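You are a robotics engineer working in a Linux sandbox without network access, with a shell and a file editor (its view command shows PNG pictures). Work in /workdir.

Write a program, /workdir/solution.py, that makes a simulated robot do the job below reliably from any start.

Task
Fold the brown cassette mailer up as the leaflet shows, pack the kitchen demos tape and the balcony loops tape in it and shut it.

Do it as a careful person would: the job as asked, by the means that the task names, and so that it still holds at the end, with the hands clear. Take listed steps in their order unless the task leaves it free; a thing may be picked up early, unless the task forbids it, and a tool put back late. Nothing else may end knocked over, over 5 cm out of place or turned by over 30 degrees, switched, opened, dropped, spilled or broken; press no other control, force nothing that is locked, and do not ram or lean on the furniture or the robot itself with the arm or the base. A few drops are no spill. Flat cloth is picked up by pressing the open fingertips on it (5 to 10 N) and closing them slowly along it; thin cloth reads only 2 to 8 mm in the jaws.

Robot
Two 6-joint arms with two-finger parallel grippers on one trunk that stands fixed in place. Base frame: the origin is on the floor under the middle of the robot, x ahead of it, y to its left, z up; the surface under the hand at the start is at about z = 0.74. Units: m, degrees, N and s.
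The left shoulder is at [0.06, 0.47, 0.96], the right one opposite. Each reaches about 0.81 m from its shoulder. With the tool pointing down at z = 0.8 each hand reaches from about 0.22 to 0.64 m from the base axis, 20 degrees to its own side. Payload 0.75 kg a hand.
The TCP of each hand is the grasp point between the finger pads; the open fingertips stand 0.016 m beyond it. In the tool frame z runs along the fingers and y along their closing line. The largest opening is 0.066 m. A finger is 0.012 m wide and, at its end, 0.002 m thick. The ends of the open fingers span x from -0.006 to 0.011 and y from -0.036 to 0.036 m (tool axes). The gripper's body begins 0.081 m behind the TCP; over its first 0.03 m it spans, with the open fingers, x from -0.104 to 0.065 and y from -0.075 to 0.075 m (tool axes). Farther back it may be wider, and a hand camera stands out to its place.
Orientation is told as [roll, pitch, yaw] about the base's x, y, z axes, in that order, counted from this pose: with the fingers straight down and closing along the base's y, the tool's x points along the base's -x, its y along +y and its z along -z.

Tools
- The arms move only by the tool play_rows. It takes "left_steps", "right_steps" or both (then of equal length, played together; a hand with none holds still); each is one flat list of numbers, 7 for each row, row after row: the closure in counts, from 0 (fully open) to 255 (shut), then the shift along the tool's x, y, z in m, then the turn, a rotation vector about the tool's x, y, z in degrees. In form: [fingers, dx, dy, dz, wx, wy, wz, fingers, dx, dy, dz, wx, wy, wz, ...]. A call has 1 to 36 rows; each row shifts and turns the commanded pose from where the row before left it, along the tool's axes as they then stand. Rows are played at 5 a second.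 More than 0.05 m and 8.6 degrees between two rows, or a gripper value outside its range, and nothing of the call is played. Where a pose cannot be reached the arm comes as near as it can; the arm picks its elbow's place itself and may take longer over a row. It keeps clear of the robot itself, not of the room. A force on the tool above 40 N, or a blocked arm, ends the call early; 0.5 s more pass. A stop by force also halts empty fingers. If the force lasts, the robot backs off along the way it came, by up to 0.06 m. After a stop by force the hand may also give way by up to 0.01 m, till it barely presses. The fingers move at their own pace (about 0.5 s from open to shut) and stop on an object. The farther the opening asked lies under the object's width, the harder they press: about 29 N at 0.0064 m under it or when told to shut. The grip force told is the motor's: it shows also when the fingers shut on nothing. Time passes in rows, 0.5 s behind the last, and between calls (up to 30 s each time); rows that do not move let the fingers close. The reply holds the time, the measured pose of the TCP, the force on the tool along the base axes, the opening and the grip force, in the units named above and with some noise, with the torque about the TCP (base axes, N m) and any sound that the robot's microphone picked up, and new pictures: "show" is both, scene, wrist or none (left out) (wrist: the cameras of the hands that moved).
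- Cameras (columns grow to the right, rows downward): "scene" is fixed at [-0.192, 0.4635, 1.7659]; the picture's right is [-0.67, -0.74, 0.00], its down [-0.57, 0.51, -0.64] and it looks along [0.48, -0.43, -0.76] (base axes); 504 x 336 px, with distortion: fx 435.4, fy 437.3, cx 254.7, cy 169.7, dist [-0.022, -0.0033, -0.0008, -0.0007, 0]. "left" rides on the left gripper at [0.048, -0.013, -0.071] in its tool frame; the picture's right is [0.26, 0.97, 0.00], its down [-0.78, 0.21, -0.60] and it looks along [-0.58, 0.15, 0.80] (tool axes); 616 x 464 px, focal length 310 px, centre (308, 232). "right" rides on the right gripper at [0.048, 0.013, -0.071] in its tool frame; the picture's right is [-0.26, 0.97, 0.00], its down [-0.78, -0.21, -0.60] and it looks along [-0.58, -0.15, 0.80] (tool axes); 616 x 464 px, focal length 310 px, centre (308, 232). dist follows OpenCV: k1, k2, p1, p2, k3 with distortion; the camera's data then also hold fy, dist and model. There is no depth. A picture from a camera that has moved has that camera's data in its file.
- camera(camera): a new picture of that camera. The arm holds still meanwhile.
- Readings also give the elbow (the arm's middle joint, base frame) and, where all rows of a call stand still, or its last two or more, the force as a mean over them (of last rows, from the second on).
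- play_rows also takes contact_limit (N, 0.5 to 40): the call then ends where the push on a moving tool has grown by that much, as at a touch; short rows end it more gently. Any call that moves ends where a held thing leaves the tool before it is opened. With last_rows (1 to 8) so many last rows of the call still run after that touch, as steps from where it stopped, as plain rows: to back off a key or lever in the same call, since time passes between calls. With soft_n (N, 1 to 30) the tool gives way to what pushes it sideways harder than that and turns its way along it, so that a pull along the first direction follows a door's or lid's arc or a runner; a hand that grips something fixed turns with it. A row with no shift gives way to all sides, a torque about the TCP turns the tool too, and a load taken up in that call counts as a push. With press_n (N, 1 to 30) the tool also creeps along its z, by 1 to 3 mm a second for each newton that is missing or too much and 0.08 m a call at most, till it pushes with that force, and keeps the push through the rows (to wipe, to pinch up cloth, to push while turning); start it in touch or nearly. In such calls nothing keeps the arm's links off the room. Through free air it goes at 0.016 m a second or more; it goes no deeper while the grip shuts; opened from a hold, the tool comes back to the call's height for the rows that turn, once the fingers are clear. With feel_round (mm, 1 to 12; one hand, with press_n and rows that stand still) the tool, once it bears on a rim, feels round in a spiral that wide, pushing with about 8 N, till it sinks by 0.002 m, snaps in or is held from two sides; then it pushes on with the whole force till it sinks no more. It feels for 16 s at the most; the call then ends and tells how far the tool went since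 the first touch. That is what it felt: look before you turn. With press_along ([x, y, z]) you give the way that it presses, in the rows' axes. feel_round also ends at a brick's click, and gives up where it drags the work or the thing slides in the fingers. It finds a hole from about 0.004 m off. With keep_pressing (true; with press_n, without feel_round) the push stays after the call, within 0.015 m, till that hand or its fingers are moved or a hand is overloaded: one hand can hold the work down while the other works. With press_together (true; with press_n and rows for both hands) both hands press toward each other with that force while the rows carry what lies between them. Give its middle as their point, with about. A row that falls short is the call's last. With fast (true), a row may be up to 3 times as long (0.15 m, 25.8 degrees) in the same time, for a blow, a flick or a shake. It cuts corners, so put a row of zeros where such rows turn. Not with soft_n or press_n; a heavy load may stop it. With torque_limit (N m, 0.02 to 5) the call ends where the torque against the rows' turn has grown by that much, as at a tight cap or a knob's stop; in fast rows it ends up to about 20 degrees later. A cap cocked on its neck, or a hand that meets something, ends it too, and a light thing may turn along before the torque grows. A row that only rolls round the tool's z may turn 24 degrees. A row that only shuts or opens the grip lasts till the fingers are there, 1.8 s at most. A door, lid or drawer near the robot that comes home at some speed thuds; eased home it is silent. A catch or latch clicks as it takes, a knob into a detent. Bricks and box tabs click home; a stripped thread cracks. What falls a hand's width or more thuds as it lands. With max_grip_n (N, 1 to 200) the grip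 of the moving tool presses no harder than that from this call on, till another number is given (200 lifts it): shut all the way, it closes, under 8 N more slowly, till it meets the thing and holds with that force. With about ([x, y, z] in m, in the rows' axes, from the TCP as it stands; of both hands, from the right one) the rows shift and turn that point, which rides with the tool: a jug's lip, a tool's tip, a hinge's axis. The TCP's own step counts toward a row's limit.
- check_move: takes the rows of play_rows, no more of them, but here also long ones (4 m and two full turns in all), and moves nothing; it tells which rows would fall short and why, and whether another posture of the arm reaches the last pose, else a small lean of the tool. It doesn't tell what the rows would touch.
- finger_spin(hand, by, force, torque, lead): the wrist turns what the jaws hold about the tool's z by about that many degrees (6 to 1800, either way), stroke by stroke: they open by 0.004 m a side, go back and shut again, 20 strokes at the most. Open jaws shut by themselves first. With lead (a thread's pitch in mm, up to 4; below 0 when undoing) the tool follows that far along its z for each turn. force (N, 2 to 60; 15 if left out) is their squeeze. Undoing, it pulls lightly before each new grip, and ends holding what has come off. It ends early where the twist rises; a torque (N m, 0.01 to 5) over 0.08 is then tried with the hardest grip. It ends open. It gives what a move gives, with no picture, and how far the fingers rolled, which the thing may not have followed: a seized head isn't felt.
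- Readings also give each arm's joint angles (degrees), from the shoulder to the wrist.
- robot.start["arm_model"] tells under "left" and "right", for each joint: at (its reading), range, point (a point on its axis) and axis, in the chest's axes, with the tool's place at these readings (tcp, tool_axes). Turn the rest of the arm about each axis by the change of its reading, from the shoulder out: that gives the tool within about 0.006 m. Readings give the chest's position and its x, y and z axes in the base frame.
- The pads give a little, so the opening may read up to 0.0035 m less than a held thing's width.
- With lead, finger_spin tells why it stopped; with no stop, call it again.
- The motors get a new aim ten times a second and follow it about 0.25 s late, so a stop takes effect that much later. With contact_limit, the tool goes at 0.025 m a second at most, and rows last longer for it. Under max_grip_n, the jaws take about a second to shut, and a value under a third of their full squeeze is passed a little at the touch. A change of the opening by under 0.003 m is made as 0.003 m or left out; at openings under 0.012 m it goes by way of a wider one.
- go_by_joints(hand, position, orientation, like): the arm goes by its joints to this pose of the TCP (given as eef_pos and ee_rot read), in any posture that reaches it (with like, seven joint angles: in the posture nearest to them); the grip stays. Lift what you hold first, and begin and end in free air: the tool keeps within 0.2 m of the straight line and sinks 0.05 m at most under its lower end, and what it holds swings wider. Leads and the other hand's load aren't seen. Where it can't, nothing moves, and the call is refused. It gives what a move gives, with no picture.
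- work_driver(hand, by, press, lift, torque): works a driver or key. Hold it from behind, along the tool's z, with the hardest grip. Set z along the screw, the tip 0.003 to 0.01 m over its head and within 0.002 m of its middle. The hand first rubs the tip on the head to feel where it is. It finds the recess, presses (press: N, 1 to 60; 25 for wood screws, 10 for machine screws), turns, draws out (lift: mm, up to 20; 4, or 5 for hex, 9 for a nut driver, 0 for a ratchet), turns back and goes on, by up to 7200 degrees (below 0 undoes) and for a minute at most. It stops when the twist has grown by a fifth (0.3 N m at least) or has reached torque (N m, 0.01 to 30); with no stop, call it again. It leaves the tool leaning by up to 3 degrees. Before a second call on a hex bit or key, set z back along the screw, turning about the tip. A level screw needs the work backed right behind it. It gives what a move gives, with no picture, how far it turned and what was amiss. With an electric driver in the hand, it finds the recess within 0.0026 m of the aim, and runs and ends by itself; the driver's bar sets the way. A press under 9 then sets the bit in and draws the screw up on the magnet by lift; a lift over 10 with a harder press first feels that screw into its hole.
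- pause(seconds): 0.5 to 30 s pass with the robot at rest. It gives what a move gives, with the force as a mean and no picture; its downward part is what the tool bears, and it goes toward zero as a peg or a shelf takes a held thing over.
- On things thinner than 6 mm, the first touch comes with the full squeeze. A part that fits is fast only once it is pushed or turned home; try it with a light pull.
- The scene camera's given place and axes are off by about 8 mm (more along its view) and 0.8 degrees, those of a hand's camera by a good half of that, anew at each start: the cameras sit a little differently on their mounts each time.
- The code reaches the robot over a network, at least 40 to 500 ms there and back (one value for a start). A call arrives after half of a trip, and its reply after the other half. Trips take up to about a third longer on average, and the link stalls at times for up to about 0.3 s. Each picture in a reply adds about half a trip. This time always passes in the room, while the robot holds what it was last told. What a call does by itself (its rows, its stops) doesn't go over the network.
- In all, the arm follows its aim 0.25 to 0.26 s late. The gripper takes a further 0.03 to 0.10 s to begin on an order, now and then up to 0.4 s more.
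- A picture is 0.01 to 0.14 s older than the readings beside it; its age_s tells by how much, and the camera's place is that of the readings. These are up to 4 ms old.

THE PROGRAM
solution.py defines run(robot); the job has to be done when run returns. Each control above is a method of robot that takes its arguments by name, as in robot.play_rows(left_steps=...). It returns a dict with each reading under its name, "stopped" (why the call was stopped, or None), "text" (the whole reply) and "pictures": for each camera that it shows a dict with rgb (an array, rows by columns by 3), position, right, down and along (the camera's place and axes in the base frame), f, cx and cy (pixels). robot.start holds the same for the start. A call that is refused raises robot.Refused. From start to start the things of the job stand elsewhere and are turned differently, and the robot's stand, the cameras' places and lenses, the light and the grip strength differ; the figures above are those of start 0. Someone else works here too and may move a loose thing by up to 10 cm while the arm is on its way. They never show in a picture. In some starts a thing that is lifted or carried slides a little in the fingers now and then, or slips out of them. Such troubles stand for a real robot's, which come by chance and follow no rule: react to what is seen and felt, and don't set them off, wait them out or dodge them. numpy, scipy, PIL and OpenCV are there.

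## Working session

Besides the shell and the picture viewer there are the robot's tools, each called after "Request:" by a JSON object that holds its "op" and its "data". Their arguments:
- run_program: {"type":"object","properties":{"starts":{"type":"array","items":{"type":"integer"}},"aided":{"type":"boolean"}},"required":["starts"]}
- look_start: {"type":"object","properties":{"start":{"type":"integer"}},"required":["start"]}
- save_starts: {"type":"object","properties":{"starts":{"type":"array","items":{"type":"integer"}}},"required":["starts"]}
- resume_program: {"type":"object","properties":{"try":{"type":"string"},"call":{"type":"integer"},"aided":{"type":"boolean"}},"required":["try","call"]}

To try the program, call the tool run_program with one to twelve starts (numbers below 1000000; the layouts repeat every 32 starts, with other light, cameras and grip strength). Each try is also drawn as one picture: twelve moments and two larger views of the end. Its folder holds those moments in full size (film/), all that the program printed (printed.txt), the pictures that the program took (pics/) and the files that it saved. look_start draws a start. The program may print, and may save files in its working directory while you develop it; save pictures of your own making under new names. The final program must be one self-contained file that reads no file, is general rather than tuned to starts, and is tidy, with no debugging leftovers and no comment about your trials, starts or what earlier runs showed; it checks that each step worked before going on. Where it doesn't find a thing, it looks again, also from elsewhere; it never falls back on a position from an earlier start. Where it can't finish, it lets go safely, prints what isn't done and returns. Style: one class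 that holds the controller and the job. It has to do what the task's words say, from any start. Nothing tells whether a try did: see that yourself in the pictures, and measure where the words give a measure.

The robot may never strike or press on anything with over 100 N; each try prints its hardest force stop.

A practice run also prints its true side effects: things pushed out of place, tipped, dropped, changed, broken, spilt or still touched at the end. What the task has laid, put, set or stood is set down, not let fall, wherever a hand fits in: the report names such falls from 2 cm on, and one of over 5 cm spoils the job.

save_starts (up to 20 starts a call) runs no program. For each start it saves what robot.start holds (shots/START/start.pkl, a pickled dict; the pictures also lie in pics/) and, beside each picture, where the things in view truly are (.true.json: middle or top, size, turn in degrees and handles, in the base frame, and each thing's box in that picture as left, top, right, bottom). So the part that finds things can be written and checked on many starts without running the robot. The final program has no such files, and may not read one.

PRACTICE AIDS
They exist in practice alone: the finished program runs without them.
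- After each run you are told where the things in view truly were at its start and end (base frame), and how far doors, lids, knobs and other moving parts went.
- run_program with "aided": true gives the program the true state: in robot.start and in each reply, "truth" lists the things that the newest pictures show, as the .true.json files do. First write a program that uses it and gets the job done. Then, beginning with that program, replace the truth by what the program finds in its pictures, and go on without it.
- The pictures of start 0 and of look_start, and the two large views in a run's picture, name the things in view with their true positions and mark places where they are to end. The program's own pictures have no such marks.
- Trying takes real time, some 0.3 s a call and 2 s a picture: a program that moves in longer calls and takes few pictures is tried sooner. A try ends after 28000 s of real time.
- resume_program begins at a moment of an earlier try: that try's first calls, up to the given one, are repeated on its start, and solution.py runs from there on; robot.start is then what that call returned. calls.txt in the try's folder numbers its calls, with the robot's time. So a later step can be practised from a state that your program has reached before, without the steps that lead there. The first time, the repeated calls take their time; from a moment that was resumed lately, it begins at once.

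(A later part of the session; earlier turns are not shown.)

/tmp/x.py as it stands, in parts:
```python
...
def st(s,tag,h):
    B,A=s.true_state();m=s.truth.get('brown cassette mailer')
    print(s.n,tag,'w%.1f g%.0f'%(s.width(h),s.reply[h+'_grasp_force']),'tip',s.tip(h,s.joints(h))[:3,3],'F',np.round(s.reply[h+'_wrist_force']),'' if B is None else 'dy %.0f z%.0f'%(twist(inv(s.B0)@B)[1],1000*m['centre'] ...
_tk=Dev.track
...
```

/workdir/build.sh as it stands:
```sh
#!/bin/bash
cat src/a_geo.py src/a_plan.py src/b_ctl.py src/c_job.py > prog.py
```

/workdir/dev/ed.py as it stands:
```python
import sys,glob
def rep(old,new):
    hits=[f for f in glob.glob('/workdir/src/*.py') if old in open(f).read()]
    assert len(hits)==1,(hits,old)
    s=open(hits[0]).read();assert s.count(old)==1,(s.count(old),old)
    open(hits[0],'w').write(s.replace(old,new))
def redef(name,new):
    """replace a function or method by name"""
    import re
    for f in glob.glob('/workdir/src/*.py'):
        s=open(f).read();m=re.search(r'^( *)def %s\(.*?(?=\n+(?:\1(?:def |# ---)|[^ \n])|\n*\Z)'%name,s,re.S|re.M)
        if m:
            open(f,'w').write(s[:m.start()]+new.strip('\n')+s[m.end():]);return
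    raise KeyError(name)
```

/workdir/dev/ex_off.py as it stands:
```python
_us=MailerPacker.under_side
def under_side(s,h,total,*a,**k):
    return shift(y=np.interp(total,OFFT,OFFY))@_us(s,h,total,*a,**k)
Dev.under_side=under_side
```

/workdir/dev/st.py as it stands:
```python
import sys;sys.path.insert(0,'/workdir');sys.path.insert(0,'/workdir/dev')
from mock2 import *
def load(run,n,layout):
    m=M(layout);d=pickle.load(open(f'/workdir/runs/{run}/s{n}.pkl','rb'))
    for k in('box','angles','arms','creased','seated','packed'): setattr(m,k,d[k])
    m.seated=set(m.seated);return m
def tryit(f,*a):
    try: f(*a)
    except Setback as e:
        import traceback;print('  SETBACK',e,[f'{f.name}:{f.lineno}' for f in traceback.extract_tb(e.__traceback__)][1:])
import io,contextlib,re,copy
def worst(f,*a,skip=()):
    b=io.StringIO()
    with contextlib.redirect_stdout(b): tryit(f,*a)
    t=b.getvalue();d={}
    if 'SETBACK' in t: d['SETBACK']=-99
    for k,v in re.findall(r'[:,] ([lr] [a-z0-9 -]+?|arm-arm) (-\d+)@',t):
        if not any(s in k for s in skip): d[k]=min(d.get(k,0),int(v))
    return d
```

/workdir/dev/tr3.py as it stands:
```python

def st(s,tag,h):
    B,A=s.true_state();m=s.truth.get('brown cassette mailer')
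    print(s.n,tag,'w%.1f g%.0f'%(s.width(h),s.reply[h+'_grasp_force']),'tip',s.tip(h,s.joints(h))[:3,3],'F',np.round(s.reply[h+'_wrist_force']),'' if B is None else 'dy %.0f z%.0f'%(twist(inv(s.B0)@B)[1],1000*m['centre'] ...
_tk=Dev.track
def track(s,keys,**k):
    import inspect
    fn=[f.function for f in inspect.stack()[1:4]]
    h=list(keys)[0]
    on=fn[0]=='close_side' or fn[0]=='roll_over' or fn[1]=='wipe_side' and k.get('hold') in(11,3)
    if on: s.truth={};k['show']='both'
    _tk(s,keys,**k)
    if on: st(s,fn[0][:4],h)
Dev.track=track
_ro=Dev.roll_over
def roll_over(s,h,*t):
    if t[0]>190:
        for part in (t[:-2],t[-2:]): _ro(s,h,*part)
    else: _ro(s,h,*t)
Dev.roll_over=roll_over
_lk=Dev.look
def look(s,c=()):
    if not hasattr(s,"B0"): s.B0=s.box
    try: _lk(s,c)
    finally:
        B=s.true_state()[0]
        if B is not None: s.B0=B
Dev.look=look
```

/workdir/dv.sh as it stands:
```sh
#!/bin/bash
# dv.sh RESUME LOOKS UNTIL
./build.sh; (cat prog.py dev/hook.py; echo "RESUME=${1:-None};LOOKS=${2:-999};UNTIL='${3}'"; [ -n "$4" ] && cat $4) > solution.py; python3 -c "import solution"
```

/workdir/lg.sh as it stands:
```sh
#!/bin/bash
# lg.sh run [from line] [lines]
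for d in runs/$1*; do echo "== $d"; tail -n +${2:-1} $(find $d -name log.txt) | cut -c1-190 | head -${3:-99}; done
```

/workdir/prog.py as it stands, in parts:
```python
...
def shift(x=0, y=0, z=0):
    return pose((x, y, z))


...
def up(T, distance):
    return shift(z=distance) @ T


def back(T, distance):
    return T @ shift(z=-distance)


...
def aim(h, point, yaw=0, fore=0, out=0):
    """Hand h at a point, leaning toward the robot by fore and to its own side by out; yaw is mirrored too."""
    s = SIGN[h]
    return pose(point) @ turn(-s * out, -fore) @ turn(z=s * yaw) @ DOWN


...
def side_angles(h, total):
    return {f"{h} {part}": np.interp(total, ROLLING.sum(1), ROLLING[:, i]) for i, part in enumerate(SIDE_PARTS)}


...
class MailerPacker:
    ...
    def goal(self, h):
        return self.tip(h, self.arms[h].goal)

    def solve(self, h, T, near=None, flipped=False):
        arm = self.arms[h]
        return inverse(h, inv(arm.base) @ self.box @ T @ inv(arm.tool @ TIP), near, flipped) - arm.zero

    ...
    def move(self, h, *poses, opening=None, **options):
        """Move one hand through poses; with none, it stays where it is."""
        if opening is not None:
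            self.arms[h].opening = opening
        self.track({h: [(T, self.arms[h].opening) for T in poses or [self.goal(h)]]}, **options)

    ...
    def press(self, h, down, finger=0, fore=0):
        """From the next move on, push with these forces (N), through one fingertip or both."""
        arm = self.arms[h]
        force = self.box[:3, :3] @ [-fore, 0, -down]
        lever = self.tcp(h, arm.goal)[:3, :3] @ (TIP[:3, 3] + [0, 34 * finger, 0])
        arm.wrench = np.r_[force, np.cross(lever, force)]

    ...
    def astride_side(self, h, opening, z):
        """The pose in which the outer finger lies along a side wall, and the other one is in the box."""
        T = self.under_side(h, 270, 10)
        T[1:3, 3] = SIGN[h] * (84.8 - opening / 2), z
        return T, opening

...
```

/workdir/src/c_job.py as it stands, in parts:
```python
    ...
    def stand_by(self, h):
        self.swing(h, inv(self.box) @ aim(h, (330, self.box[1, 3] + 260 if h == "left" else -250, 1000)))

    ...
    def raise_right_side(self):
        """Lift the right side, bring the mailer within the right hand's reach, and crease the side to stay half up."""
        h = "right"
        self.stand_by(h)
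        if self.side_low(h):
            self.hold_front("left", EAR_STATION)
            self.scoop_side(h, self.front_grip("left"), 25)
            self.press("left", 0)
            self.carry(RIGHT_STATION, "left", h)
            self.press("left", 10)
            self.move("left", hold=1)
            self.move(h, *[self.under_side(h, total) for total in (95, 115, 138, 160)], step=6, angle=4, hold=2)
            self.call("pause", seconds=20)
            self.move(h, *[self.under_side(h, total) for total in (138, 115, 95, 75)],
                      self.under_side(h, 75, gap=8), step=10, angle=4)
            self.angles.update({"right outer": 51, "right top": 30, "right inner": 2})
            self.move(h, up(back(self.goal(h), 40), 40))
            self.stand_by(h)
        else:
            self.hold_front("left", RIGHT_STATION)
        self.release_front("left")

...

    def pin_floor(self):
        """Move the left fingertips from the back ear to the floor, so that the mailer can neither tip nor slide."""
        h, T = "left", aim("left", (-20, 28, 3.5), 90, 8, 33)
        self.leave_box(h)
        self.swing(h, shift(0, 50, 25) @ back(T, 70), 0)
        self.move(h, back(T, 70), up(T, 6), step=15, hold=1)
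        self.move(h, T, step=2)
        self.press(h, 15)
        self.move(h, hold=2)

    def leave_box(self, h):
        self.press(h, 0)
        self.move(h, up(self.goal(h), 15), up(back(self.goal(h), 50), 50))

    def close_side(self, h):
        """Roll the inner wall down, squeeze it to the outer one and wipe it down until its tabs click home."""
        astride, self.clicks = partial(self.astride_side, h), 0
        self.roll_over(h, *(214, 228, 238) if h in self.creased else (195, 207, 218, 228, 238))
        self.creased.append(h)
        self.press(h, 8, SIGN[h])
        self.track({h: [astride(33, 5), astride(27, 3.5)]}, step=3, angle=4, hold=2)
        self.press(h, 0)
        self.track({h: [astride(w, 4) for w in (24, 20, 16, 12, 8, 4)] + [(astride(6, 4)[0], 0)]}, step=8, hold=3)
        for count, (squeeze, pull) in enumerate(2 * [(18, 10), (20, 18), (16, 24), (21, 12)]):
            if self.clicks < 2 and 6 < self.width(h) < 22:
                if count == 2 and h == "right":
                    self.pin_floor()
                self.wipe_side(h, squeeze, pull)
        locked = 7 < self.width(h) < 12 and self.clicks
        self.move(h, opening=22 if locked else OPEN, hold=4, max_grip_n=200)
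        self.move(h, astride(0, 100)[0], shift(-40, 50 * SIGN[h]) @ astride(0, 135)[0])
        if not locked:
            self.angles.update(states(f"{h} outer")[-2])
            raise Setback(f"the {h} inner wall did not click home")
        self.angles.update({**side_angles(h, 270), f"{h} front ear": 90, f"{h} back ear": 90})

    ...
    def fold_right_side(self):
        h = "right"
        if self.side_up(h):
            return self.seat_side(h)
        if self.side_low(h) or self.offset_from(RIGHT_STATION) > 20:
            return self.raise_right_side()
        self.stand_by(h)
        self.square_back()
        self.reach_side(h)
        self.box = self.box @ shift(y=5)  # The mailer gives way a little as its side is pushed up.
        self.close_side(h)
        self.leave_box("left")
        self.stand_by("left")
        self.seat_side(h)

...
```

```bash
cd /workdir; cat > /tmp/s1.py <<'EOF'
import sys;sys.path.insert(0,'/workdir/dev')
from st import *
from multiprocessing import Pool
import itertools
m0=load('096_start75',261,11);m0.angles.update({**side_angles('right',270),'back':85,'right front ear':90,'right back ear':90,'left back ear':75,'left front ear':85})
def f(p):
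    m=copy.deepcopy(m0);x,yaw,fore,out,z,dx=p;T=aim('left',(x,-77.5,62),yaw,fore,out);d={}
    try: m.arms['left'].goal=m.solve('left',T);m.arms['left'].opening=0
    except Setback: return -999,p,{}
    m.arms['right'].goal=m.solve('right',shift(dx)@m.astride_side('right',10,z)[0]);m.arms['right'].opening=9;m.shown=set()
    for k,v in worst(m.check,[{'left':(m.arms['left'].goal,0)}]).items(): d[k]=min(d.get(k,0),v)
    return sum(d.values()),p,d
P=list(itertools.product((-38,-32),(90,60,120,30,0,150,180,-30),(0,12,25),(45,55,65),(25,36),(0,12)))
R=sorted(Pool(2).map(f,P),key=lambda r:-r[0])
for r in R[:10]: print(r)
for r in [r for r in R if r[1][-1]==0][:8]: print(r)
EOF
python3 /tmp/s1.py
```

```text
(-32, (-38, -30, 25, 65, 36, 12), {'l rail-other': -9, 'l d405-other': -4, 'l finger-other': -5, 'l rail-front': 0, 'r rail-other': -9, 'r finger-other': -5})
(-43, (-38, -30, 25, 65, 25, 12), {'l rail-other': -9, 'l d405-other': 0, 'l finger-other': -13, 'l rail-front': 0, 'r rail-other': -11, 'r finger-other': -10})
(-52, (-32, -30, 25, 65, 36, 12), {'l rail-other': -14, 'l d405-other': -6, 'l finger-other': -9, 'r rail-other': -13, 'r finger-other': -10})
(-57, (-38, 180, 25, 65, 36, 12), {'l finger-other': -4, 'l rail-front': -15, 'l plate': -34, 'r rail-other': -2, 'r finger-other': -2})
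(-62, (-38, 0, 25, 65, 36, 12), {'l rail-other': -12, 'l finger-other': -12, 'l rail-front': -18, 'r rail-other': -12, 'r finger-other': -8})
(-63, (-32, -30, 25, 65, 25, 12), {'l rail-other': -14, 'l d405-other': -2, 'l finger-other': -17, 'r rail-other': -15, 'r finger-other': -15})
(-67, (-38, -30, 25, 65, 36, 0), {'l rail-other': -16, 'l motor-other': -1, 'l d405-other': -8, 'l finger-other': -14, 'l rail-front': 0, 'r rail-other': -14, 'r finger-other': -14})
(-68, (-38, 120, 25, 55, 36, 12), {'l rail-other': -8, 'l cam-other': -19, 'l finger-other': -11, 'l plate': -3, 'r rail-other': -19, 'r finger-other': -8})
(-70, (-38, 0, 25, 65, 25, 12), {'l rail-other': -13, 'l finger-other': -15, 'l rail-front': -18, 'r rail-other': -15, 'r finger-other': -9})
(-70, (-38, 180, 25, 65, 25, 12), {'l cam-other': -3, 'l finger-other': -7, 'l rail-front': -15, 'l plate': -34, 'r rail-other': -6, 'r finger-other': -5})
(-67, (-38, -30, 25, 65, 36, 0), {'l rail-other': -16, 'l motor-other': -1, 'l d405-other': -8, 'l finger-other': -14, 'l rail-front': 0, 'r rail-other': -14, 'r finger-other': -14})
(-75, (-38, -30, 25, 65, 25, 0), {'l rail-other': -17, 'l d405-other': -3, 'l finger-other': -20, 'l rail-front': 0, 'r rail-other': -17, 'r finger-other': -18})
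(-84, (-32, -30, 25, 65, 36, 0), {'l rail-other': -18, 'l motor-other': -2, 'l d405-other': -9, 'l finger-other': -19, 'r rail-other': -19, 'r finger-other': -17})
(-88, (-32, -30, 25, 65, 25, 0), {'l rail-other': -19, 'l d405-other': -3, 'l finger-other': -24, 'r rail-other': -20, 'r finger-other': -22})
(-89, (-38, 180, 25, 65, 36, 0), {'l rail-other': -3, 'l finger-other': -13, 'l rail-front': -15, 'l plate': -34, 'r rail-other': -11, 'r finger-other': -13})
(-90, (-38, 150, 0, 65, 36, 0), {'l rail-other': -23, 'l cam-other': -6, 'l finger-other': -20, 'l rail-front': -2, 'r rail-other': -21, 'r finger-other': -18})
(-93, (-38, 150, 12, 65, 36, 0), {'l rail-other': -12, 'l cam-other': -18, 'l finger-other': -16, 'l rail-front': -11, 'l plate': -8, 'r rail-other': -15, 'r finger-other': -13})
(-94, (-38, 30, 25, 65, 25, 0), {'l rail-other': -22, 'l finger-other': -21, 'l rail-front': -14, 'r rail-other': -18, 'r finger-other': -19})
```

```bash
cd /workdir; python3 - <<'EOF'
import sys,re; sys.path.insert(0,'dev')
from ed import rep, redef
s=open('src/c_job.py').read()
a=s.index('    def pin_floor');b=s.index('    def close_side')
s=s[:a]+'''    def weigh_down(self):
        """Swing the left back ear in under the left fingertips, so that their push keeps the mailer from tipping."""
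        self.press("left", 14)
        self.move("left", self.goal("left"), shift(3, -24) @ self.goal("left"), step=4, hold=2)

'''+s[b:]
open('src/c_job.py','w').write(s)
rep('''                if count == 2 and h == "right":
                    self.pin_floor()
''','''                if count == 1 and h == "right":
                    self.weigh_down()
''')
rep('''        self.leave_box("left")
        self.stand_by("left")
''','''        self.press("left", 0)
        self.move("left", up(self.goal("left"), 15), up(back(self.goal("left"), 70), 50))
''')
EOF
(echo "FIRST=4;OFFT=(95,138,180,207,238,270);OFFY=(0,-8,-12,-10,-2,0)"; sed "s/'back','front')/'back','front','left back ear')/" dev/tr3.py; cat dev/ex_off.py) >/tmp/x.py; ./dv.sh "('092_start68',260)" 1 "" /tmp/x.py
```

```text
(no output)
```

Request:
{"op": "resume_program", "data": {"try": "092_start68", "call": 260, "aided": true}}

```text
start 68: the program ran to its end; ended at 1031 s after 69 calls; force stops 0; side effects: none; picture: runs/100_start68/film.png
truly, at the start (base frame, m): brown cassette mailer middle [0.324, 0.133, 0.741], turned -94.0 degrees; kitchen demos tape middle [0.417, -0.165, 0.784], turned -94.0 degrees; brown cassette mailer inside top [0.328, 0.133, 0.743], turned -94.0 degrees; balcony loops tape middle [0.412, -0.245, 0.784], turned -94.0 degrees; brown cassette mailer left back ear middle [0.412, 0.23, 0.741], turned to 0.0 degrees (shut 90.0, open 0.0); brown cassette mailer left lid wing middle [0.492, 0.214, 0.741], turned to 0.0 degrees (shut 90.0, open 0.0); brown cassette mailer back wall middle [0.406, 0.127, 0.741], turned to -0.0 degrees (shut 90.0, open 0.0); brown cassette mailer left outer wall middle [0.332, 0.245, 0.741], turned to -0.0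 degrees (shut 90.0, open 0.0); brown cassette mailer lid middle [0.485, 0.121, 0.741], turned to -0.0 degrees (shut 90.0, open 0.0); brown cassette mailer left wall top middle [0.335, 0.278, 0.741], turned to 0.0 degrees (shut 90.0, open 0.0); brown cassette mailer right inner wall middle [0.311, -0.043, 0.741], turned to 0.0 degrees (shut 90.0, open 0.0); brown cassette mailer left inner wall middle [0.337, 0.309, 0.741], turned to 0.0 degrees (shut 90.0, open 0.0); tape stand middle [0.415, -0.205, 0.753], turned -94.0 degrees; brown cassette mailer right wall top middle [0.313, -0.011, 0.741], turned to 0.0 degrees (shut 90.0, open 0.0); brown cassette mailer tuck flap middle [0.561, 0.115, 0.741], turned to -0.0 degrees (shut 90.0, open 0.0); brown cassette mailer right outer wall middle [0.316, 0.021, 0.741], turned to -0.0 degrees (shut 90.0, open 0.0)
truly, at the end (base frame, m): brown cassette mailer middle [0.337, 0.12, 0.742], turned -100.0 degrees; kitchen demos tape middle [0.417, -0.165, 0.784], turned -94.0 degrees; brown cassette mailer inside top [0.341, 0.119, 0.743], turned -100.0 degrees; balcony loops tape middle [0.412, -0.245, 0.784], turned -94.0 degrees; brown cassette mailer tuck flap middle [0.403, 0.108, 0.926], turned to -0.0 degrees (shut 90.0, open 0.0); brown cassette mailer right lid wing middle [0.378, 0.018, 0.851], turned to 1.1 degrees (shut 90.0, open 0.0); brown cassette mailer left lid wing middle [0.411, 0.201, 0.851], turned to 1.2 degrees (shut 90.0, open 0.0); brown cassette mailer lid middle [0.395, 0.109, 0.85], turned to -4.7 degrees (shut 90.0, open 0.0); brown cassette mailer right wall top middle [0.323, 0.041, 0.799], turned to 94.9 degrees (shut 90.0, open 0.0); brown cassette mailer right outer wall middle [0.322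, 0.038, 0.771], turned to 89.6 degrees (shut 90.0, open 0.0); brown cassette mailer right inner wall middle [0.323, 0.044, 0.77], turned to 85.5 degrees (shut 90.0, open 0.0); brown cassette mailer right back ear middle [0.352, 0.036, 0.77], turned to 89.4 degrees (shut 90.0, open 0.0); brown cassette mailer right front ear middle [0.293, 0.047, 0.77], turned to 89.4 degrees (shut 90.0, open 0.0); brown cassette mailer left front ear middle [0.321, 0.205, 0.77], turned to 88.5 degrees (shut 90.0, open 0.0); brown cassette mailer left back ear middle [0.384, 0.202, 0.77], turned to 67.1 degrees (shut 90.0, open 0.0); brown cassette mailer left inner wall middle [0.368, 0.293, 0.755], turned to 0.6 degrees (shut 90.0, open 0.0)
truly, parts that move: brown cassette mailer left back ear turns from 90 (shut) to 0 (open) degrees: 0 at the start, 0 to 96.5 on the way, 67.1 at the end; brown cassette mailer left lid wing turns from 90 (shut) to 0 (open) degrees: 0 at the start, 0 to 5.3 on the way, 1.2 at the end; brown cassette mailer back wall turns from 90 (shut) to 0 (open) degrees: -0 at the start, -0 to 92.5 on the way, 88.7 at the end; brown cassette mailer left outer wall turns from 90 (shut) to 0 (open) degrees: -0 at the start, -0 to 10.8 on the way, 7.8 at the end; brown cassette mailer lid turns from 90 (shut) to 0 (open) degrees: -0 at the start, -5.6 to -0 on the way, -4.7 at the end; brown cassette mailer left wall top turns from 90 (shut) to 0 (open) degrees: 0 at the start, 0 to 0.8 on the way, 0.4 at the end; brown cassette mailer right inner wall turns from 90 (shut) to 0 (open) degrees: 0 at the start, 0 to 112.8 on the way, 85.5 at the end; brown cassette mailer left inner wall turns from 90 (shut) to 0 (open) degrees: 0 at the start, 0 to 0.9 on the way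, 0.6 at the end
0 setbacks; stopped by hook
```

```bash
cd /workdir; ./lg.sh 100 | cut -c1-140
```

```text
== runs/100_start68
  squared fr=86 ba=92 lbe=82 lfe=88
269 roll w60.2 g0 tip [ -7.1 -65.5  64.9] F [-3. -6.  5.] dy 9 z0 ro=79.2 rt=73.5 ri=13.4 ba=92.3 lbe=87.9
270 roll w49.0 g0 tip [ -4.4 -61.1  38.8] F [-4. -9.  5.] dy 9 z0 ro=82.1 rt=68.0 ri=56.3 ba=91.7 fr=86.3 lbe=88.3
271 roll w40.9 g1 tip [ -5.4 -63.4  27.8] F [-2. -6.  6.] dy 9 z0 ro=85.8 rt=48.1 ri=93.9 ba=91.7 fr=86.3 lbe=88.2
  272 STOP stopped in row 7 (right hand): the held thing left the tool; the commanded pose 
273 clos w25.9 g0 tip [ -6.5 -72.4   4.3] F [-4. -7.  1.] dy 3 z0 ro=88.7 rt=63.5 ri=99.9 ba=91.4 fr=86.3 lbe=79.9
274 clos w8.4 g17 tip [ -4.7 -81.7   4.9] F [-4. -9. -0.] dy 1 z2 ro=90.0 rt=70.1 ri=110.0 ba=90.9 fr=86.3 lbe=75.5
277 move w12.3 g16 tip [ -4.4 -81.   38.1] F [2. 3. 0.] dy -2 z20 ro=89.8 rt=68.9 ri=108.9 ba=90.7 fr=86.3 lbe=71.9
278 move w8.4 g16 tip [ -9.6 -92.7   2.6] F [-0.  3. 26.] dy -10 z0 ro=90.2 rt=71.5 ri=108.7 ba=89.8 fr=86.2 lbe=61.3
  held up -1.4284 move w9.5 g20 tip [ -7.  -85.5  27.5] F [ 2.  4. -1.] dy -4 z9 ro=90.0 rt=68.5 ri=111.5 ba=89.3 fr=87.8 lbe=82.3
285 move w8.8 g22 tip [-10.1 -93.3  11.8] F [ 2. 10. 21.] dy -11 z0 ro=89.9 rt=71.4 ri=108.7 ba=89.4 fr=87.8 lbe=75.4
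  held up 7.8290 move w9.5 g18 tip [ -8.1 -82.5  30.1] F [ 1.  2. -7.] dy -1 z6 ro=90.1 rt=67.1 ri=112.8 ba=90.1 fr=86.8 lbe=81.7
291 move w9.1 g16 tip [ -8.1 -93.6  17.3] F [ 5. 16. 18.] dy -11 z0 ro=89.9 rt=71.3 ri=108.8 ba=90.2 fr=86.7 lbe=71.5
  held up 13.3296 move w9.1 g20 tip [ -7.5 -83.6  30.7] F [-3. -7. -5.] dy -3 z7 ro=90.0 rt=68.9 ri=111.1 ba=89.6 fr=86.3 lbe=63.3
297 move w8.8 g19 tip [ -8.4 -88.4  11. ] F [ 0.  6. 23.] dy -6 z0 ro=89.9 rt=72.8 ri=107.4 ba=89.3 fr=86.2 lbe=61.1
  held up 7.0302 move w9.5 g18 tip [ -7.4 -82.   36.6] F [-2. -8. -5.] dy -1 z5 ro=90.3 rt=72.3 ri=107.8 ba=88.2 fr=85.7 lbe=65.8
303 move w9.5 g18 tip [ -7.8 -84.6  12.6] F [ 2.  8. 20.] dy -2 z0 ro=89.8 rt=76.1 ri=104.2 ba=88.4 fr=85.5 lbe=66.0
  held up 8.6308 move w9.8 g18 tip [ -6.5 -82.3  35.2] F [-2. -5. -1.] dy -1 z5 ro=90.0 rt=74.0 ri=106.2 ba=88.5 fr=84.3 lbe=66.4
  309 heard click, click
309 move w9.5 g19 tip [ -7.3 -86.8  22.1] F [ 4. 16. 23.] dy -4 z0 ro=89.6 rt=80.5 ri=99.9 ba=88.6 fr=85.6 lbe=64.1
  held up 18.1  close_side calls 44
329 t1031 box 341,117,-10 e[ 4.6 -2.1 -0.1] q0.71 c1 fr=89/88 ba=86/89 lfe=85/88 lbe=87/67 lo=0/8 ro=92/90 rt=90/95 ri=90/86
stopped by hook
```

```bash
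cd /workdir; ls; wc -l src/*.py prog.py; cat build.sh dv.sh lg.sh
```

```text
build.sh
dev
dv.sh
geo.py
lg.sh
m.png
mk.sh
mont.py
pics
prog.py
runs
shots
sm.sh
solution.py
src
start0
   472 src/a_geo.py
    22 src/a_plan.py
   332 src/b_ctl.py
   632 src/c_job.py
  1458 prog.py
  2916 total
#!/bin/bash
cat src/a_geo.py src/a_plan.py src/b_ctl.py src/c_job.py > prog.py
#!/bin/bash
# dv.sh RESUME LOOKS UNTIL
./build.sh; (cat prog.py dev/hook.py; echo "RESUME=${1:-None};LOOKS=${2:-999};UNTIL='${3}'"; [ -n "$4" ] && cat $4) > solution.py; python3 -c "import solution"
#!/bin/bash
# lg.sh run [from line] [lines]
for d in runs/$1*; do echo "== $d"; tail -n +${2:-1} $(find $d -name log.txt) | cut -c1-190 | head -${3:-99}; done
```

```bash
cd /workdir; cat src/a_geo.py src/a_plan.py
```

```text
"""Fold the cassette mailer, pack both tapes in it and shut it.

Lengths are in mm and angles in degrees; joint vectors are in radians. Unless it says otherwise, a hand's
pose is that of the point between its fingertips, in the mailer's frame: origin under the middle of the base,
x toward the lid, y to the left, z up.
"""
import re
from contextlib import suppress
from functools import partial
from types import SimpleNamespace

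import cv2
import numpy as np
from numpy.linalg import inv, norm
from scipy.ndimage import gaussian_filter, map_coordinates
from scipy.optimize import least_squares
from scipy.spatial.transform import Rotation

SIGN = {"left": 1, "right": -1}
OTHER = {"left": "right", "right": "left"}
TABLE = 740
OPEN = 66


# ---------------------------------------------------------------- poses

def sin(angle):
    return np.sin(np.radians(angle))


def cos(angle):
    return np.cos(np.radians(angle))


def pose(point, axes=np.eye(3)):
    T = np.eye(4)
    T[:3, :3], T[:3, 3] = axes, point[:3]
    return T


def shift(x=0, y=0, z=0):
    return pose((x, y, z))


def turn(x=0, y=0, z=0, about=(0, 0, 0)):
    """Rotation by a rotation vector about a point."""
    R = cv2.Rodrigues(np.radians([x, y, z], dtype=float))[0]
    return pose(about - R @ about, R)


def from_twist(v):
    return shift(*v[:3]) @ turn(*v[3:])


def twist(T):
    return np.r_[T[:3, 3], Rotation.from_matrix(T[:3, :3]).as_rotvec(degrees=True)]


def between(A, B, t):
    return A @ from_twist(t * twist(inv(A) @ B))


def steps_between(A, B, length, angle):
    """How many steps of at most this length and angle lead from A to B."""
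    v = twist(inv(A) @ B)
    return int(max(norm(v[:3]) / length, norm(v[3:]) / angle)) + 1


def up(T, distance):
    return shift(z=distance) @ T


def back(T, distance):
    return T @ shift(z=-distance)


def place(x, y, yaw):
    """A pose on the table, in the robot's frame."""
    return shift(x, y, TABLE) @ turn(z=yaw)


def yaw_of(T):
    return np.degrees(np.arctan2(T[1, 0], T[0, 0]))


DOWN = np.diag([-1., 1, -1, 1])


def aim(h, point, yaw=0, fore=0, out=0):
    """Hand h at a point, leaning toward the robot by fore and to its own side by out; yaw is mirrored too."""
    s = SIGN[h]
    return pose(point) @ turn(-s * out, -fore) @ turn(z=s * yaw) @ DOWN


def by_finger(T, opening, finger):
    """The hand's pose when the tip of one finger (+1 or -1 along the tool's y) is at T."""
    return T @ shift(y=-finger * (opening / 2 + 1))


# ---------------------------------------------------------------- arms

TIP = shift(3.6, 0, 16)
JOINT_POINTS = np.array([[60, 470, 912], [60, 470, 960], [119.6, 470, 1260], [119.6, 470, 1460],
                         [119.6, 470, 1560], [119.6, 470, 1664.7], [119.6, 470, 1759.8]])
JOINT_RANGE = np.radians([[-175, 175], [-104, 70], [2, 178], [-175, 175], [-105, 126], [-175, 175]])
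LINK_MASSES = (.7, .7, .9)
# How far each joint trails its command, in degrees: for each N m of the arm's weight, through friction, and
# for each N m of an outer load.
SAG = np.array([0, .16, .07, .5, .1, 0])
FRICTION = np.array([.14, .6, .4, .08, .22, .2])
FRICTION_PER_WEIGHT = np.array([0, .04, 0, 0, 0, 0])
GIVE = np.array([.43, .2, .2, .6, .3, 1])


def linkage(h, q):
    """Points and axes of the joints, and the TCP's pose, in the robot's frame."""
    s = SIGN[h]
    T, points, axes = np.eye(4), [], []
    for point, axis, angle in zip(JOINT_POINTS * [1, s, 1], [(0, 0, -s), (0, 1, 0), (0, 1, 0), (0, 0, -s),
                                                             (0, 1, 0), (0, 0, -s)], np.degrees(q)):
        T = T @ turn(*np.multiply(axis, angle), about=point)
        points.append(T[:3, :3] @ point + T[:3, 3])
        axes.append(T[:3, :3] @ axis)
    return np.array(points), np.array(axes), T @ pose(JOINT_POINTS[6] * [1, s, 1])


def forward(h, q):
    return linkage(h, q)[2]


def wrap(angle):
    return (angle + np.pi) % (2 * np.pi) - np.pi


def inverse(h, T, near=None, flipped=False):
    """Joints for a TCP pose: those nearest to near, else those with the wrist bent the given way."""
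    s = SIGN[h]
    wrist = T[:3, 3] - 199.8 * T[:3, 2] - JOINT_POINTS[1] * [1, s, 1]
    upper, fore, crank = np.hypot(59.6, 300), 300, np.arctan2(59.6, 300)
    c = (wrist @ wrist - upper ** 2 - fore ** 2) / (2 * upper * fore)
    if abs(c) > 1:
        raise Setback(f"the {h} hand does not reach")
    azimuth, elbow = np.arctan2(wrist[1], wrist[0]), np.arccos(c)
    pitch = np.arctan2(norm(wrist[:2]), wrist[2]) - np.arctan2(fore * np.sin(elbow), upper + fore * c)
    M = (turn(z=np.degrees(azimuth)) @ turn(y=np.degrees(pitch + elbow)))[:3, :3].T @ T[:3, :3]
    both = [np.array([-s * azimuth, pitch - crank, elbow + crank, -s * np.arctan2(k * M[1, 2], k * M[0, 2]),
                      k * np.arctan2(norm(M[:2, 2]), M[2, 2]), -s * np.arctan2(k * M[2, 1], -k * M[2, 0])])
            for k in (1, -1)]
    if near is None:
        return both[flipped]
    return min((near + wrap(q - near) for q in both), key=lambda q: abs(q - near).sum())


def in_range(q, margin=0):
    return (abs(q - JOINT_RANGE.mean(1)) <= np.ptp(JOINT_RANGE, axis=1) / 2 - np.radians(margin)).all()


def lead(h, q, way, wrench):
    """What to add to the joints so that they get to q, moving this way and exerting this wrench."""
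    points, axes, T = linkage(h, q)
    centres = (points[2], points[4], back(T, 100)[:3, 3])
    weight = sum(mass * (np.cross(centre - points, [0, 0, -9.8]) * axes).sum(1) * (np.arange(6) <= joint)
                 for mass, centre, joint in zip(LINK_MASSES, centres, (1, 2, 5))) / 1000
    load = (np.cross(axes, T[:3, 3] - points) @ wrench[:3] + axes @ wrench[3:]) / 1000
    loaded = np.ones(6)
    loaded[1:3] = .3 + .7 * np.clip(abs(1 - load[1:3] / weight[1:3]), 0, 1)
    return np.radians(-SAG * weight + loaded * way * (FRICTION + FRICTION_PER_WEIGHT * abs(weight)) + GIVE * load)


# ---------------------------------------------------------------- the mailer

CARD = 3


def blank():
    """Each panel of the flat blank: its parent, a point on its crease, the crease's axis and its outline."""
    round_end = [(212, 67.5), (244, 67), (254, 64), (260.5, 56.7), (263.3, 47)]
    panels = {
        "base": (None, (0, 0), (0, 0), [(-52.5, -83.3), (52.5, -83.3), (52.5, 83.3), (-52.5, 83.3)]),
        "front": ("base", (-52.5, 0), (0, 1), [(-52.5, 80), (-110, 80), (-110, -80), (-52.5, -80)]),
        "back": ("base", (52.5, 0), (0, -1), [(52.5, -80), (110.5, -80), (110.5, 80), (52.5, 80)]),
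        "lid": ("back", (110.5, 0), (0, -1), [(110.5, -72), (212, -72), (212, 72), (110.5, 72)]),
        "flap": ("lid", (212, 0), (0, -1), [(x, -y) for x, y in round_end] + round_end[::-1])}
    ear = [(55.5, 80), (108.5, 80), (106.5, 103), (92.5, 126.8), (58.5, 126.8), (55.5, 122)]
    wing = [(112.5, 72), (204, 72), (188.3, 120), (157, 120), (139.3, 109.8), (125.3, 97.5), (115.5, 84)]
    for h, s in SIGN.items():
        for name, parent, crease, outline in (
                ("front ear", "front", 80, [(-x, y) for x, y in ear]),
                ("back ear", "back", 80, ear),
                ("outer", "base", 83.3, [(-54, 83.3), (54, 83.3), (54, 141.2), (-54, 141.2)]),
                ("top", f"{h} outer", 141.2, [(-49.5, 141.2), (49.5, 141.2), (49.5, 148.1), (-49.5, 148.1)]),
                ("inner", f"{h} top", 148.1, [(-49.5, 148.1), (49.5, 148.1), (47, 203), (-47, 203)]),
                ("wing", "lid", 72, wing)):
            panels[f"{h} {name}"] = (parent, (0, s * crease), (s, 0), [(x, s * y) for x, y in outline])
    return panels


PANELS = blank()
SIDE_PARTS = ("outer", "top", "inner")
# The angles that a side's three creases take on as it is pushed up and rolled over.
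ROLLING = np.array([[0, 0, 0], [30, 7, 6], [55, 11, 9], [78, 18, 13], [90, 32, 16], [90, 68, 22], [90, 85, 32],
                    [90, 90, 48], [90, 90, 70], [90, 90, 90]])
# The angles at which a side comes to rest: flat, lifted, raised, sprung back from rolling, and locked.
SIDE_STATES = [(0, 0, 0), (10, 1, 0), (30, 6, 2), (51, 30, 2), (51, 30, 30), (51, 47, 35), (46, 41, 70), (90, 90, 90)]
TRAY = [name for name in PANELS if name not in ("base", "lid", "flap", "left wing", "right wing")]
WALLS_UP = {"front": 90, "back": 90}


def folded(angles):
    """Where each panel lies at these crease angles, as a move from its place in the flat blank."""
    frames = {"base": np.eye(4)}
    for name, (parent, point, axis, _) in PANELS.items():
        if parent:
            angle = angles.get(name, 0)
            frames[name] = frames[parent]
            if angle:
                frames[name] = frames[name] @ turn(axis[0] * angle, axis[1] * angle, about=(*point, CARD / 2))
    return frames


def spot(panel, angles, x, y, z=0):
    """Where a point of the flat blank lies at these angles; z = 0 is the panel's outer face."""
    return (folded(angles)[panel] @ [x, y, z, 1])[:3]


def clamp(panel, angles, x, y, heading, face):
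    """A grip on both faces of a panel, the fingers pointing along heading in the flat blank."""
    along, closing = np.array([cos(heading), sin(heading), 0]), np.array([0, 0, face])
    return folded(angles)[panel] @ pose((x, y, CARD / 2), np.c_[np.cross(closing, along), closing, along])


def side_angles(h, total):
    return {f"{h} {part}": np.interp(total, ROLLING.sum(1), ROLLING[:, i]) for i, part in enumerate(SIDE_PARTS)}


def states(name):
    """The angles that a crease may have come to; an outer wall's crease stands for its whole side."""
    if "outer" in name:
        return [{name.replace("outer", part): a for part, a in zip(SIDE_PARTS, state)} for state in SIDE_STATES]
    return [{name: angle} for angle in ([*range(-12, 77, 4), 90] if name == "lid" else range(0, 121, 4))]


def rim_samples(spacing=4):
    """Points all round each panel: the panel's number, the point on both faces, and the rim's direction."""
    owner, points, directions = [], [], []
    for number, (*_, outline) in enumerate(PANELS.values()):
        for a, b in zip(np.array(outline), np.roll(outline, 1, 0)):
            count = max(1, int(norm(b - a) / spacing))
            for t in (np.arange(count) + .5) / count:
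                owner.append(number)
                points.append([[*(a + t * (b - a)), z, 1] for z in (0, CARD)])
                directions.append([*(b - a) / norm(b - a), 0, 0])
    return np.array(owner), np.array(points), np.array(directions)


RIM_OWNER, RIM_POINTS, RIM_DIRECTIONS = rim_samples()
PRISMS = [np.array([(x, y, z, 1) for x, y in outline for z in (0, CARD)]) for *_, outline in PANELS.values()]


def solids(box, angles):
    return [prism @ (box @ frame).T for prism, frame in zip(PRISMS, folded(angles).values())]


TAPE = np.array([109, 17, 70])
TAPES = {"kitchen demos tape": "orange", "balcony loops tape": "blue"}


# ---------------------------------------------------------------- pictures

def project(view, points):
    """Pixels of points given in the camera's frame."""
    return view.focal * points[..., :2] / np.maximum(points[..., 2:3], 1) + view.centre


def read_colours(view, rgb):
    """Take the light's cast from the grey table, and mark card, tapes and the dark robot in the picture."""
    rgb = gaussian_filter(rgb.astype(np.float32), (.8, .8, 0)) + 1
    red, yellow = np.log(rgb[..., 0] / rgb[..., 1]), np.log(rgb[..., 1] / rgb[..., 2])
    bright = rgb.max(-1)
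    grey = (bright > 60) & (abs(red) < .12) & (abs(yellow) < .22)
    cast = np.median(red[grey]), np.median(yellow[grey])
    red, yellow = red - cast[0], yellow - cast[1]
    view.light = np.median(bright[grey])
    view.grey = rgb.mean(-1)
    view.warmth = (rgb[..., 0] - np.exp(sum(cast)) * rgb[..., 2]) / view.light
    dark = (bright < .36 * view.light) & (abs(red + yellow) < .35) | (bright < .15 * view.light)
    view.dark = cv2.dilate(dark.astype(np.uint8), np.ones((5, 5)))
    marks = {"card": (red > .1) & (yellow > .17), "blue": (red < -.14) & (yellow < -.2),
             "orange": (red > .5) & (yellow > .4) & (bright * (1 - np.exp(-red)) > .22 * view.light)}
    tapes = cv2.morphologyEx(np.uint8((marks["blue"] | marks["orange"]) & ~dark), cv2.MORPH_OPEN, np.ones((5, 5)))
    unknown = {"card": dark | (cv2.dilate(tapes, np.ones((23, 23))) > 0), "blue": dark, "orange": dark}
    view.marks = {name: cv2.resize(np.float32(np.where(unknown[name], 0, 2 * mark - 1)), None, fx=.5, fy=.5,
                                   interpolation=cv2.INTER_AREA) for name, mark in marks.items()}


def silhouette(view, camera, bodies, shape, scale=1):
    """The mask of convex bodies as a camera at this pose sees them."""
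    mask, T = np.zeros(shape, np.uint8), inv(camera).T
    for body in bodies:
        corners = np.clip(project(view, body @ T) * scale - .5, -2000, 2000)
        cv2.fillConvexPoly(mask, cv2.convexHull(np.round(16 * corners).astype(np.int32)), 1, shift=4)
    return mask


def overlap(views, colour, bodies):
    """Pixels of this colour less pixels of other colours under the bodies' silhouette."""
    return sum(cv2.sumElems(view.marks[colour] * silhouette(view, view.camera, bodies, view.marks[colour].shape, .5))[0]
               for view in views)


def climb(score, x, steps, rounds=4):
    """Pattern search for the highest score, halving the steps in each round."""
    x, steps = np.array(x, float), np.diag(steps).astype(float)
    best = score(x)
    for _ in range(rounds):
        improved = True
        while improved:
            improved = False
            for step in (*steps, *-steps):
                value = score(x + step)
                if value > best:
                    x, best, improved = x + step, value, True
        steps /= 2
    return x, best


def sample(image, pixels):
    return map_coordinates(image, [pixels[..., 1] - .5, pixels[..., 0] - .5], order=1, mode="nearest")


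def inside(image, pixels, margin):
    return ((pixels > margin) & (pixels < np.array(image.shape[::-1]) - margin)).all(-1)


def colour_patch(views, colour, plane, half, size):
    """The patch of a colour that is most nearly of this size, if it lies in a plane, up to half from its origin.

    Returns its pose in the plane, with x along it, and how far its length and width are off.
    """
    x, y = np.meshgrid(np.arange(-half[0], half[0] + 1), np.arange(-half[1], half[1] + 1))
    points, mask = np.stack([x, y, 0 * x, 1 + 0 * x], -1) @ plane.T, np.zeros(x.shape, np.uint8)
    for view in views:
        pixels = project(view, points @ inv(view.camera).T) / 2
        mask |= inside(view.marks[colour], pixels, 0) & (sample(view.marks[colour], pixels) > 0)
    mask = cv2.morphologyEx(np.pad(mask, 9), cv2.MORPH_CLOSE, np.ones((9, 9)))
    patches = [(np.eye(4), -np.array(size))]
    for contour in cv2.findContours(mask, cv2.RETR_EXTERNAL, cv2.CHAIN_APPROX_NONE)[0]:
        centre, (a, b), angle = cv2.minAreaRect(contour)
        if cv2.contourArea(contour) > .5 * a * b:
            yaw = (angle + 90 * (b > a) + 90) % 180 - 90
            patches.append((shift(*np.array(centre) - half - 9) @ turn(z=yaw), np.array([max(a, b), min(a, b)]) - size))
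    return min(patches, key=lambda patch: abs(patch[1]) @ [1, .3])


def image_normals(view, points, directions):
    along = project(view, points + .1 * directions) - project(view, points)
    return along[:, ::-1] * [-1, 1] / (norm(along, axis=1)[:, None] + 1e-9)


def steepest_fall(image, pixels, normals, reach):
    """Where the image falls most along each normal, and by how much."""
    offsets = np.arange(-reach - 2.5, reach + 2.6, .5)
    profile = sample(image, pixels[:, None] + offsets[:, None] * normals[:, None])
    fall = profile[:, :-4] - profile[:, 4:]
    rows, peak = np.arange(len(fall))[:, None], fall[:, 3:-3].argmax(1)[:, None] + 3 + np.arange(-3, 4)
    weights = np.maximum(fall[rows, peak], 0) ** 2 + 1e-12
    offset = (offsets[2:-2][peak] * weights).sum(1) / weights.sum(1)
    return pixels + offset[:, None] * normals, fall[rows, peak][:, 3]


def card_edges(view, camera, box, angles, reach):
    """Pair the points of the mailer's silhouette with the card's edges near them in the picture."""
    mask = silhouette(view, camera, solids(box, angles), view.warmth.shape)
    frames = (inv(camera) @ box @ np.array(list(folded(angles).values())))[RIM_OWNER]
    points = np.einsum("nij,nfj->nfi", frames, RIM_POINTS)
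    normals = image_normals(view, points[:, 0], np.einsum("nij,nj->ni", frames, RIM_DIRECTIONS))
    index, normals = np.tile(np.arange(len(points)), 2), np.r_[normals, -normals]
    both = project(view, points)[index]
    face = np.einsum("nfi,ni->nf", both, normals).argmax(1)
    pixels = both[np.arange(len(face)), face]
    keep = inside(mask, pixels, reach + 3) & (points[index, 0, 2] > 30)
    for distance in (2.5, 6):
        keep &= sample(mask, pixels + distance * normals) == 0
    keep &= sample(view.dark, pixels + 2 * normals) == 0
    index, face, pixels, normals = index[keep], face[keep], pixels[keep], normals[keep]
    targets, fall = steepest_fall(view.warmth, pixels, normals, reach)
    found = (fall > .05) & (sample(view.dark, targets + 2 * normals) == 0)
    return SimpleNamespace(owner=RIM_OWNER[index[found]], points=RIM_POINTS[index, face][found],
                           targets=targets[found], normals=normals[found], sought=len(index))


def fit_outline(views, box, angles, box_slack, camera_slack, angle_slack, reaches):
    """Adjust the box's place, the cameras and the named angles until the silhouettes lie on the card's edges."""
    slack = np.r_[box_slack, np.tile(camera_slack, len(views)), list(angle_slack.values())]

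    def state(x):
        x = x * slack
        cameras = [view.camera @ from_twist(x[3 + 6 * i:9 + 6 * i]) for i, view in enumerate(views)]
        bent = {name: angles[name] + d for name, d in zip(angle_slack, x[3 + 6 * len(views):])}
        return cameras, box @ shift(x[0], x[1]) @ turn(z=x[2]), {**angles, **bent}

    def misses(x):
        cameras, placed, bent = state(x)
        frames = placed @ np.array(list(folded(bent).values()))
        return np.concatenate([
            ((project(view, np.einsum("nij,nj->ni", (inv(camera) @ frames)[e.owner], e.points)) - e.targets)
             * e.normals).sum(1) for view, camera, e in zip(views, cameras, edges)])

    def residuals(x):
        d = misses(x) / scale
        return np.r_[np.sign(d) * np.sqrt(np.log1p(d ** 2)), 2 * x]

    x = np.zeros(len(slack))
    for reach in reaches:
        cameras, placed, bent = state(x)
        edges, scale = [card_edges(*pair, placed, bent, reach) for pair in zip(views, cameras)], max(.8, reach / 4)
        result = least_squares(residuals, x, max_nfev=12, xtol=1e-3, ftol=1e-4)
        x = result.x
    hits = (abs(misses(x)) < 1.5).sum()
    cameras, placed, bent = state(x)
    return SimpleNamespace(cameras=cameras, box=placed, angles=bent, hits=hits,
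                           quality=hits / max(sum(e.sought for e in edges), 60),
                           information=result.jac.T @ result.jac / np.outer(slack, slack))


def finger_rims(opening):
    """Points, directions and outward directions of the fingers' edges that a hand's camera sees (TCP frame)."""
    rims = []
    for k in (1, -1):
        for s in range(3, 44, 3):
            rims.append([(-1.21 - .364 * s, k * (opening / 2 - .06 + .101 * s), 16 - s), (-.364, .101 * k, -1),
                         (-1, -k, 0)])
            if s < 32:
                rims.append([(8.48 + .203 * s, k * (opening / 2 + 2.11 + .43 * s), 16 - s), (.203, .43 * k, -1),
                             (1, k, 0)])
        rims += [[(x, k * opening / 2, 16), (1, 0, 0), (0, -k, 1)] for x in (0, 2, 4, 6)]
    return np.array(rims, float).transpose(1, 0, 2)


def fit_mount(views, mount):
    """Where a hand's camera sits on the hand, from the fingers' edges in its pictures."""
    slack = np.r_[[6] * 3, [.9] * 3]

    def seen(x, points):
        T = inv(mount) @ from_twist(x * slack)
        return points @ T[:3, :3].T + T[:3, 3]

    def residuals(x):
        return np.concatenate([((project(view, seen(x, points)) - targets) * normals).sum(1)
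                               for view, points, targets, normals in edges] + [x])

    x = np.zeros(6)
    for reach in (22, 10, 4, 3):
        edges = []
        for view in views:
            points, directions, outward = finger_rims(view.opening)
            near = seen(x, points)
            pixels, normals = project(view, near), image_normals(view, near, seen(x, points + directions) - near)
            normals *= np.sign(((project(view, seen(x, points + .1 * outward)) - pixels) * normals).sum(1))[:, None]
            rough, _ = steepest_fall(-np.minimum(view.grey, .65 * view.light), pixels, normals, reach)
            targets, rise = steepest_fall(-view.grey, rough, normals, 1)
            keep = (inside(view.grey, pixels, 5) & (rise > .1 * view.light)
                    & (sample(view.grey, targets - 3 * normals) < .45 * view.light))
            edges.append((view, points[keep], targets[keep], normals[keep]))
        x = least_squares(residuals, x, loss="cauchy", f_scale=max(.7, reach / 5)).x
    return inv(from_twist(x * slack)) @ mount


class Setback(Exception):
    """A step did not go as planned."""


# ---------------------------------------------------------------- the plan

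TRIES = 14
# Places of the mailer (x, y, yaw in the robot's frame) at which the hands reach the work of each stage.
BACK_STATION = (312, 215, 0)
FRONT_STATION = (415, 225, -14)
EAR_STATION = (345, 195, -6)
RIGHT_STATION = (338, 125, -5)
BOX_STATION = (360, 112, -10)
# For each long wall: the grip's x and heading on its ear, the ear's course, the deepest bend, the angle at rest.
WALL_FOLDS = {"back": (76, 239, (54, 37, -5, -22, -22), 134, 79), "front": (-76, -43, (56, 35, 0, -20, -32), 153, 88)}
# Postures of a hand as (yaw, fore, out): for the calibration views, and at the start and end of a sweep.
SURVEY = [(15, 0, 0), (0, 20, 25), (-25, -15, 30), (-45, 10, -10), (-70, 20, 15), (-90, -15, 10), (-110, 5, 35),
          (-135, -10, -5), (-160, 15, 20), (-180, -15, 15), (-150, 0, 40), (-100, 15, 30), (-60, 0, 35), (-10, 5, 40)]
EAR_POSTURES = {"left front ear": ((30, -10, 35), (0, 8, 41)), "left back ear": ((-70, 0, 48), (-5, 22, 43)),
                "right front ear": ((-52, 6, 22), (-100, -2, 44)), "right back ear": ((-55, 30, 24), (-16, 25, 33))}
WING_POSTURES = {"left": {0: (60, -28, 50), 140: (56, 17, 62), 172: (56, 33, 62)},
                 "right": {0: (-89, -29, 43), 140: (-57, 7, 60), 168: (-57, 17, 60)}}
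# While rolling a side: the finger's x, and the courses of the hand's out, fore and yaw.
SIDE_POSTURES = {"left": (-12, (30, 15, 10), (-10, -3), (50, 0)), "right": (-6, (48, 25, 13), (-3, 7), (52, 0))}
```

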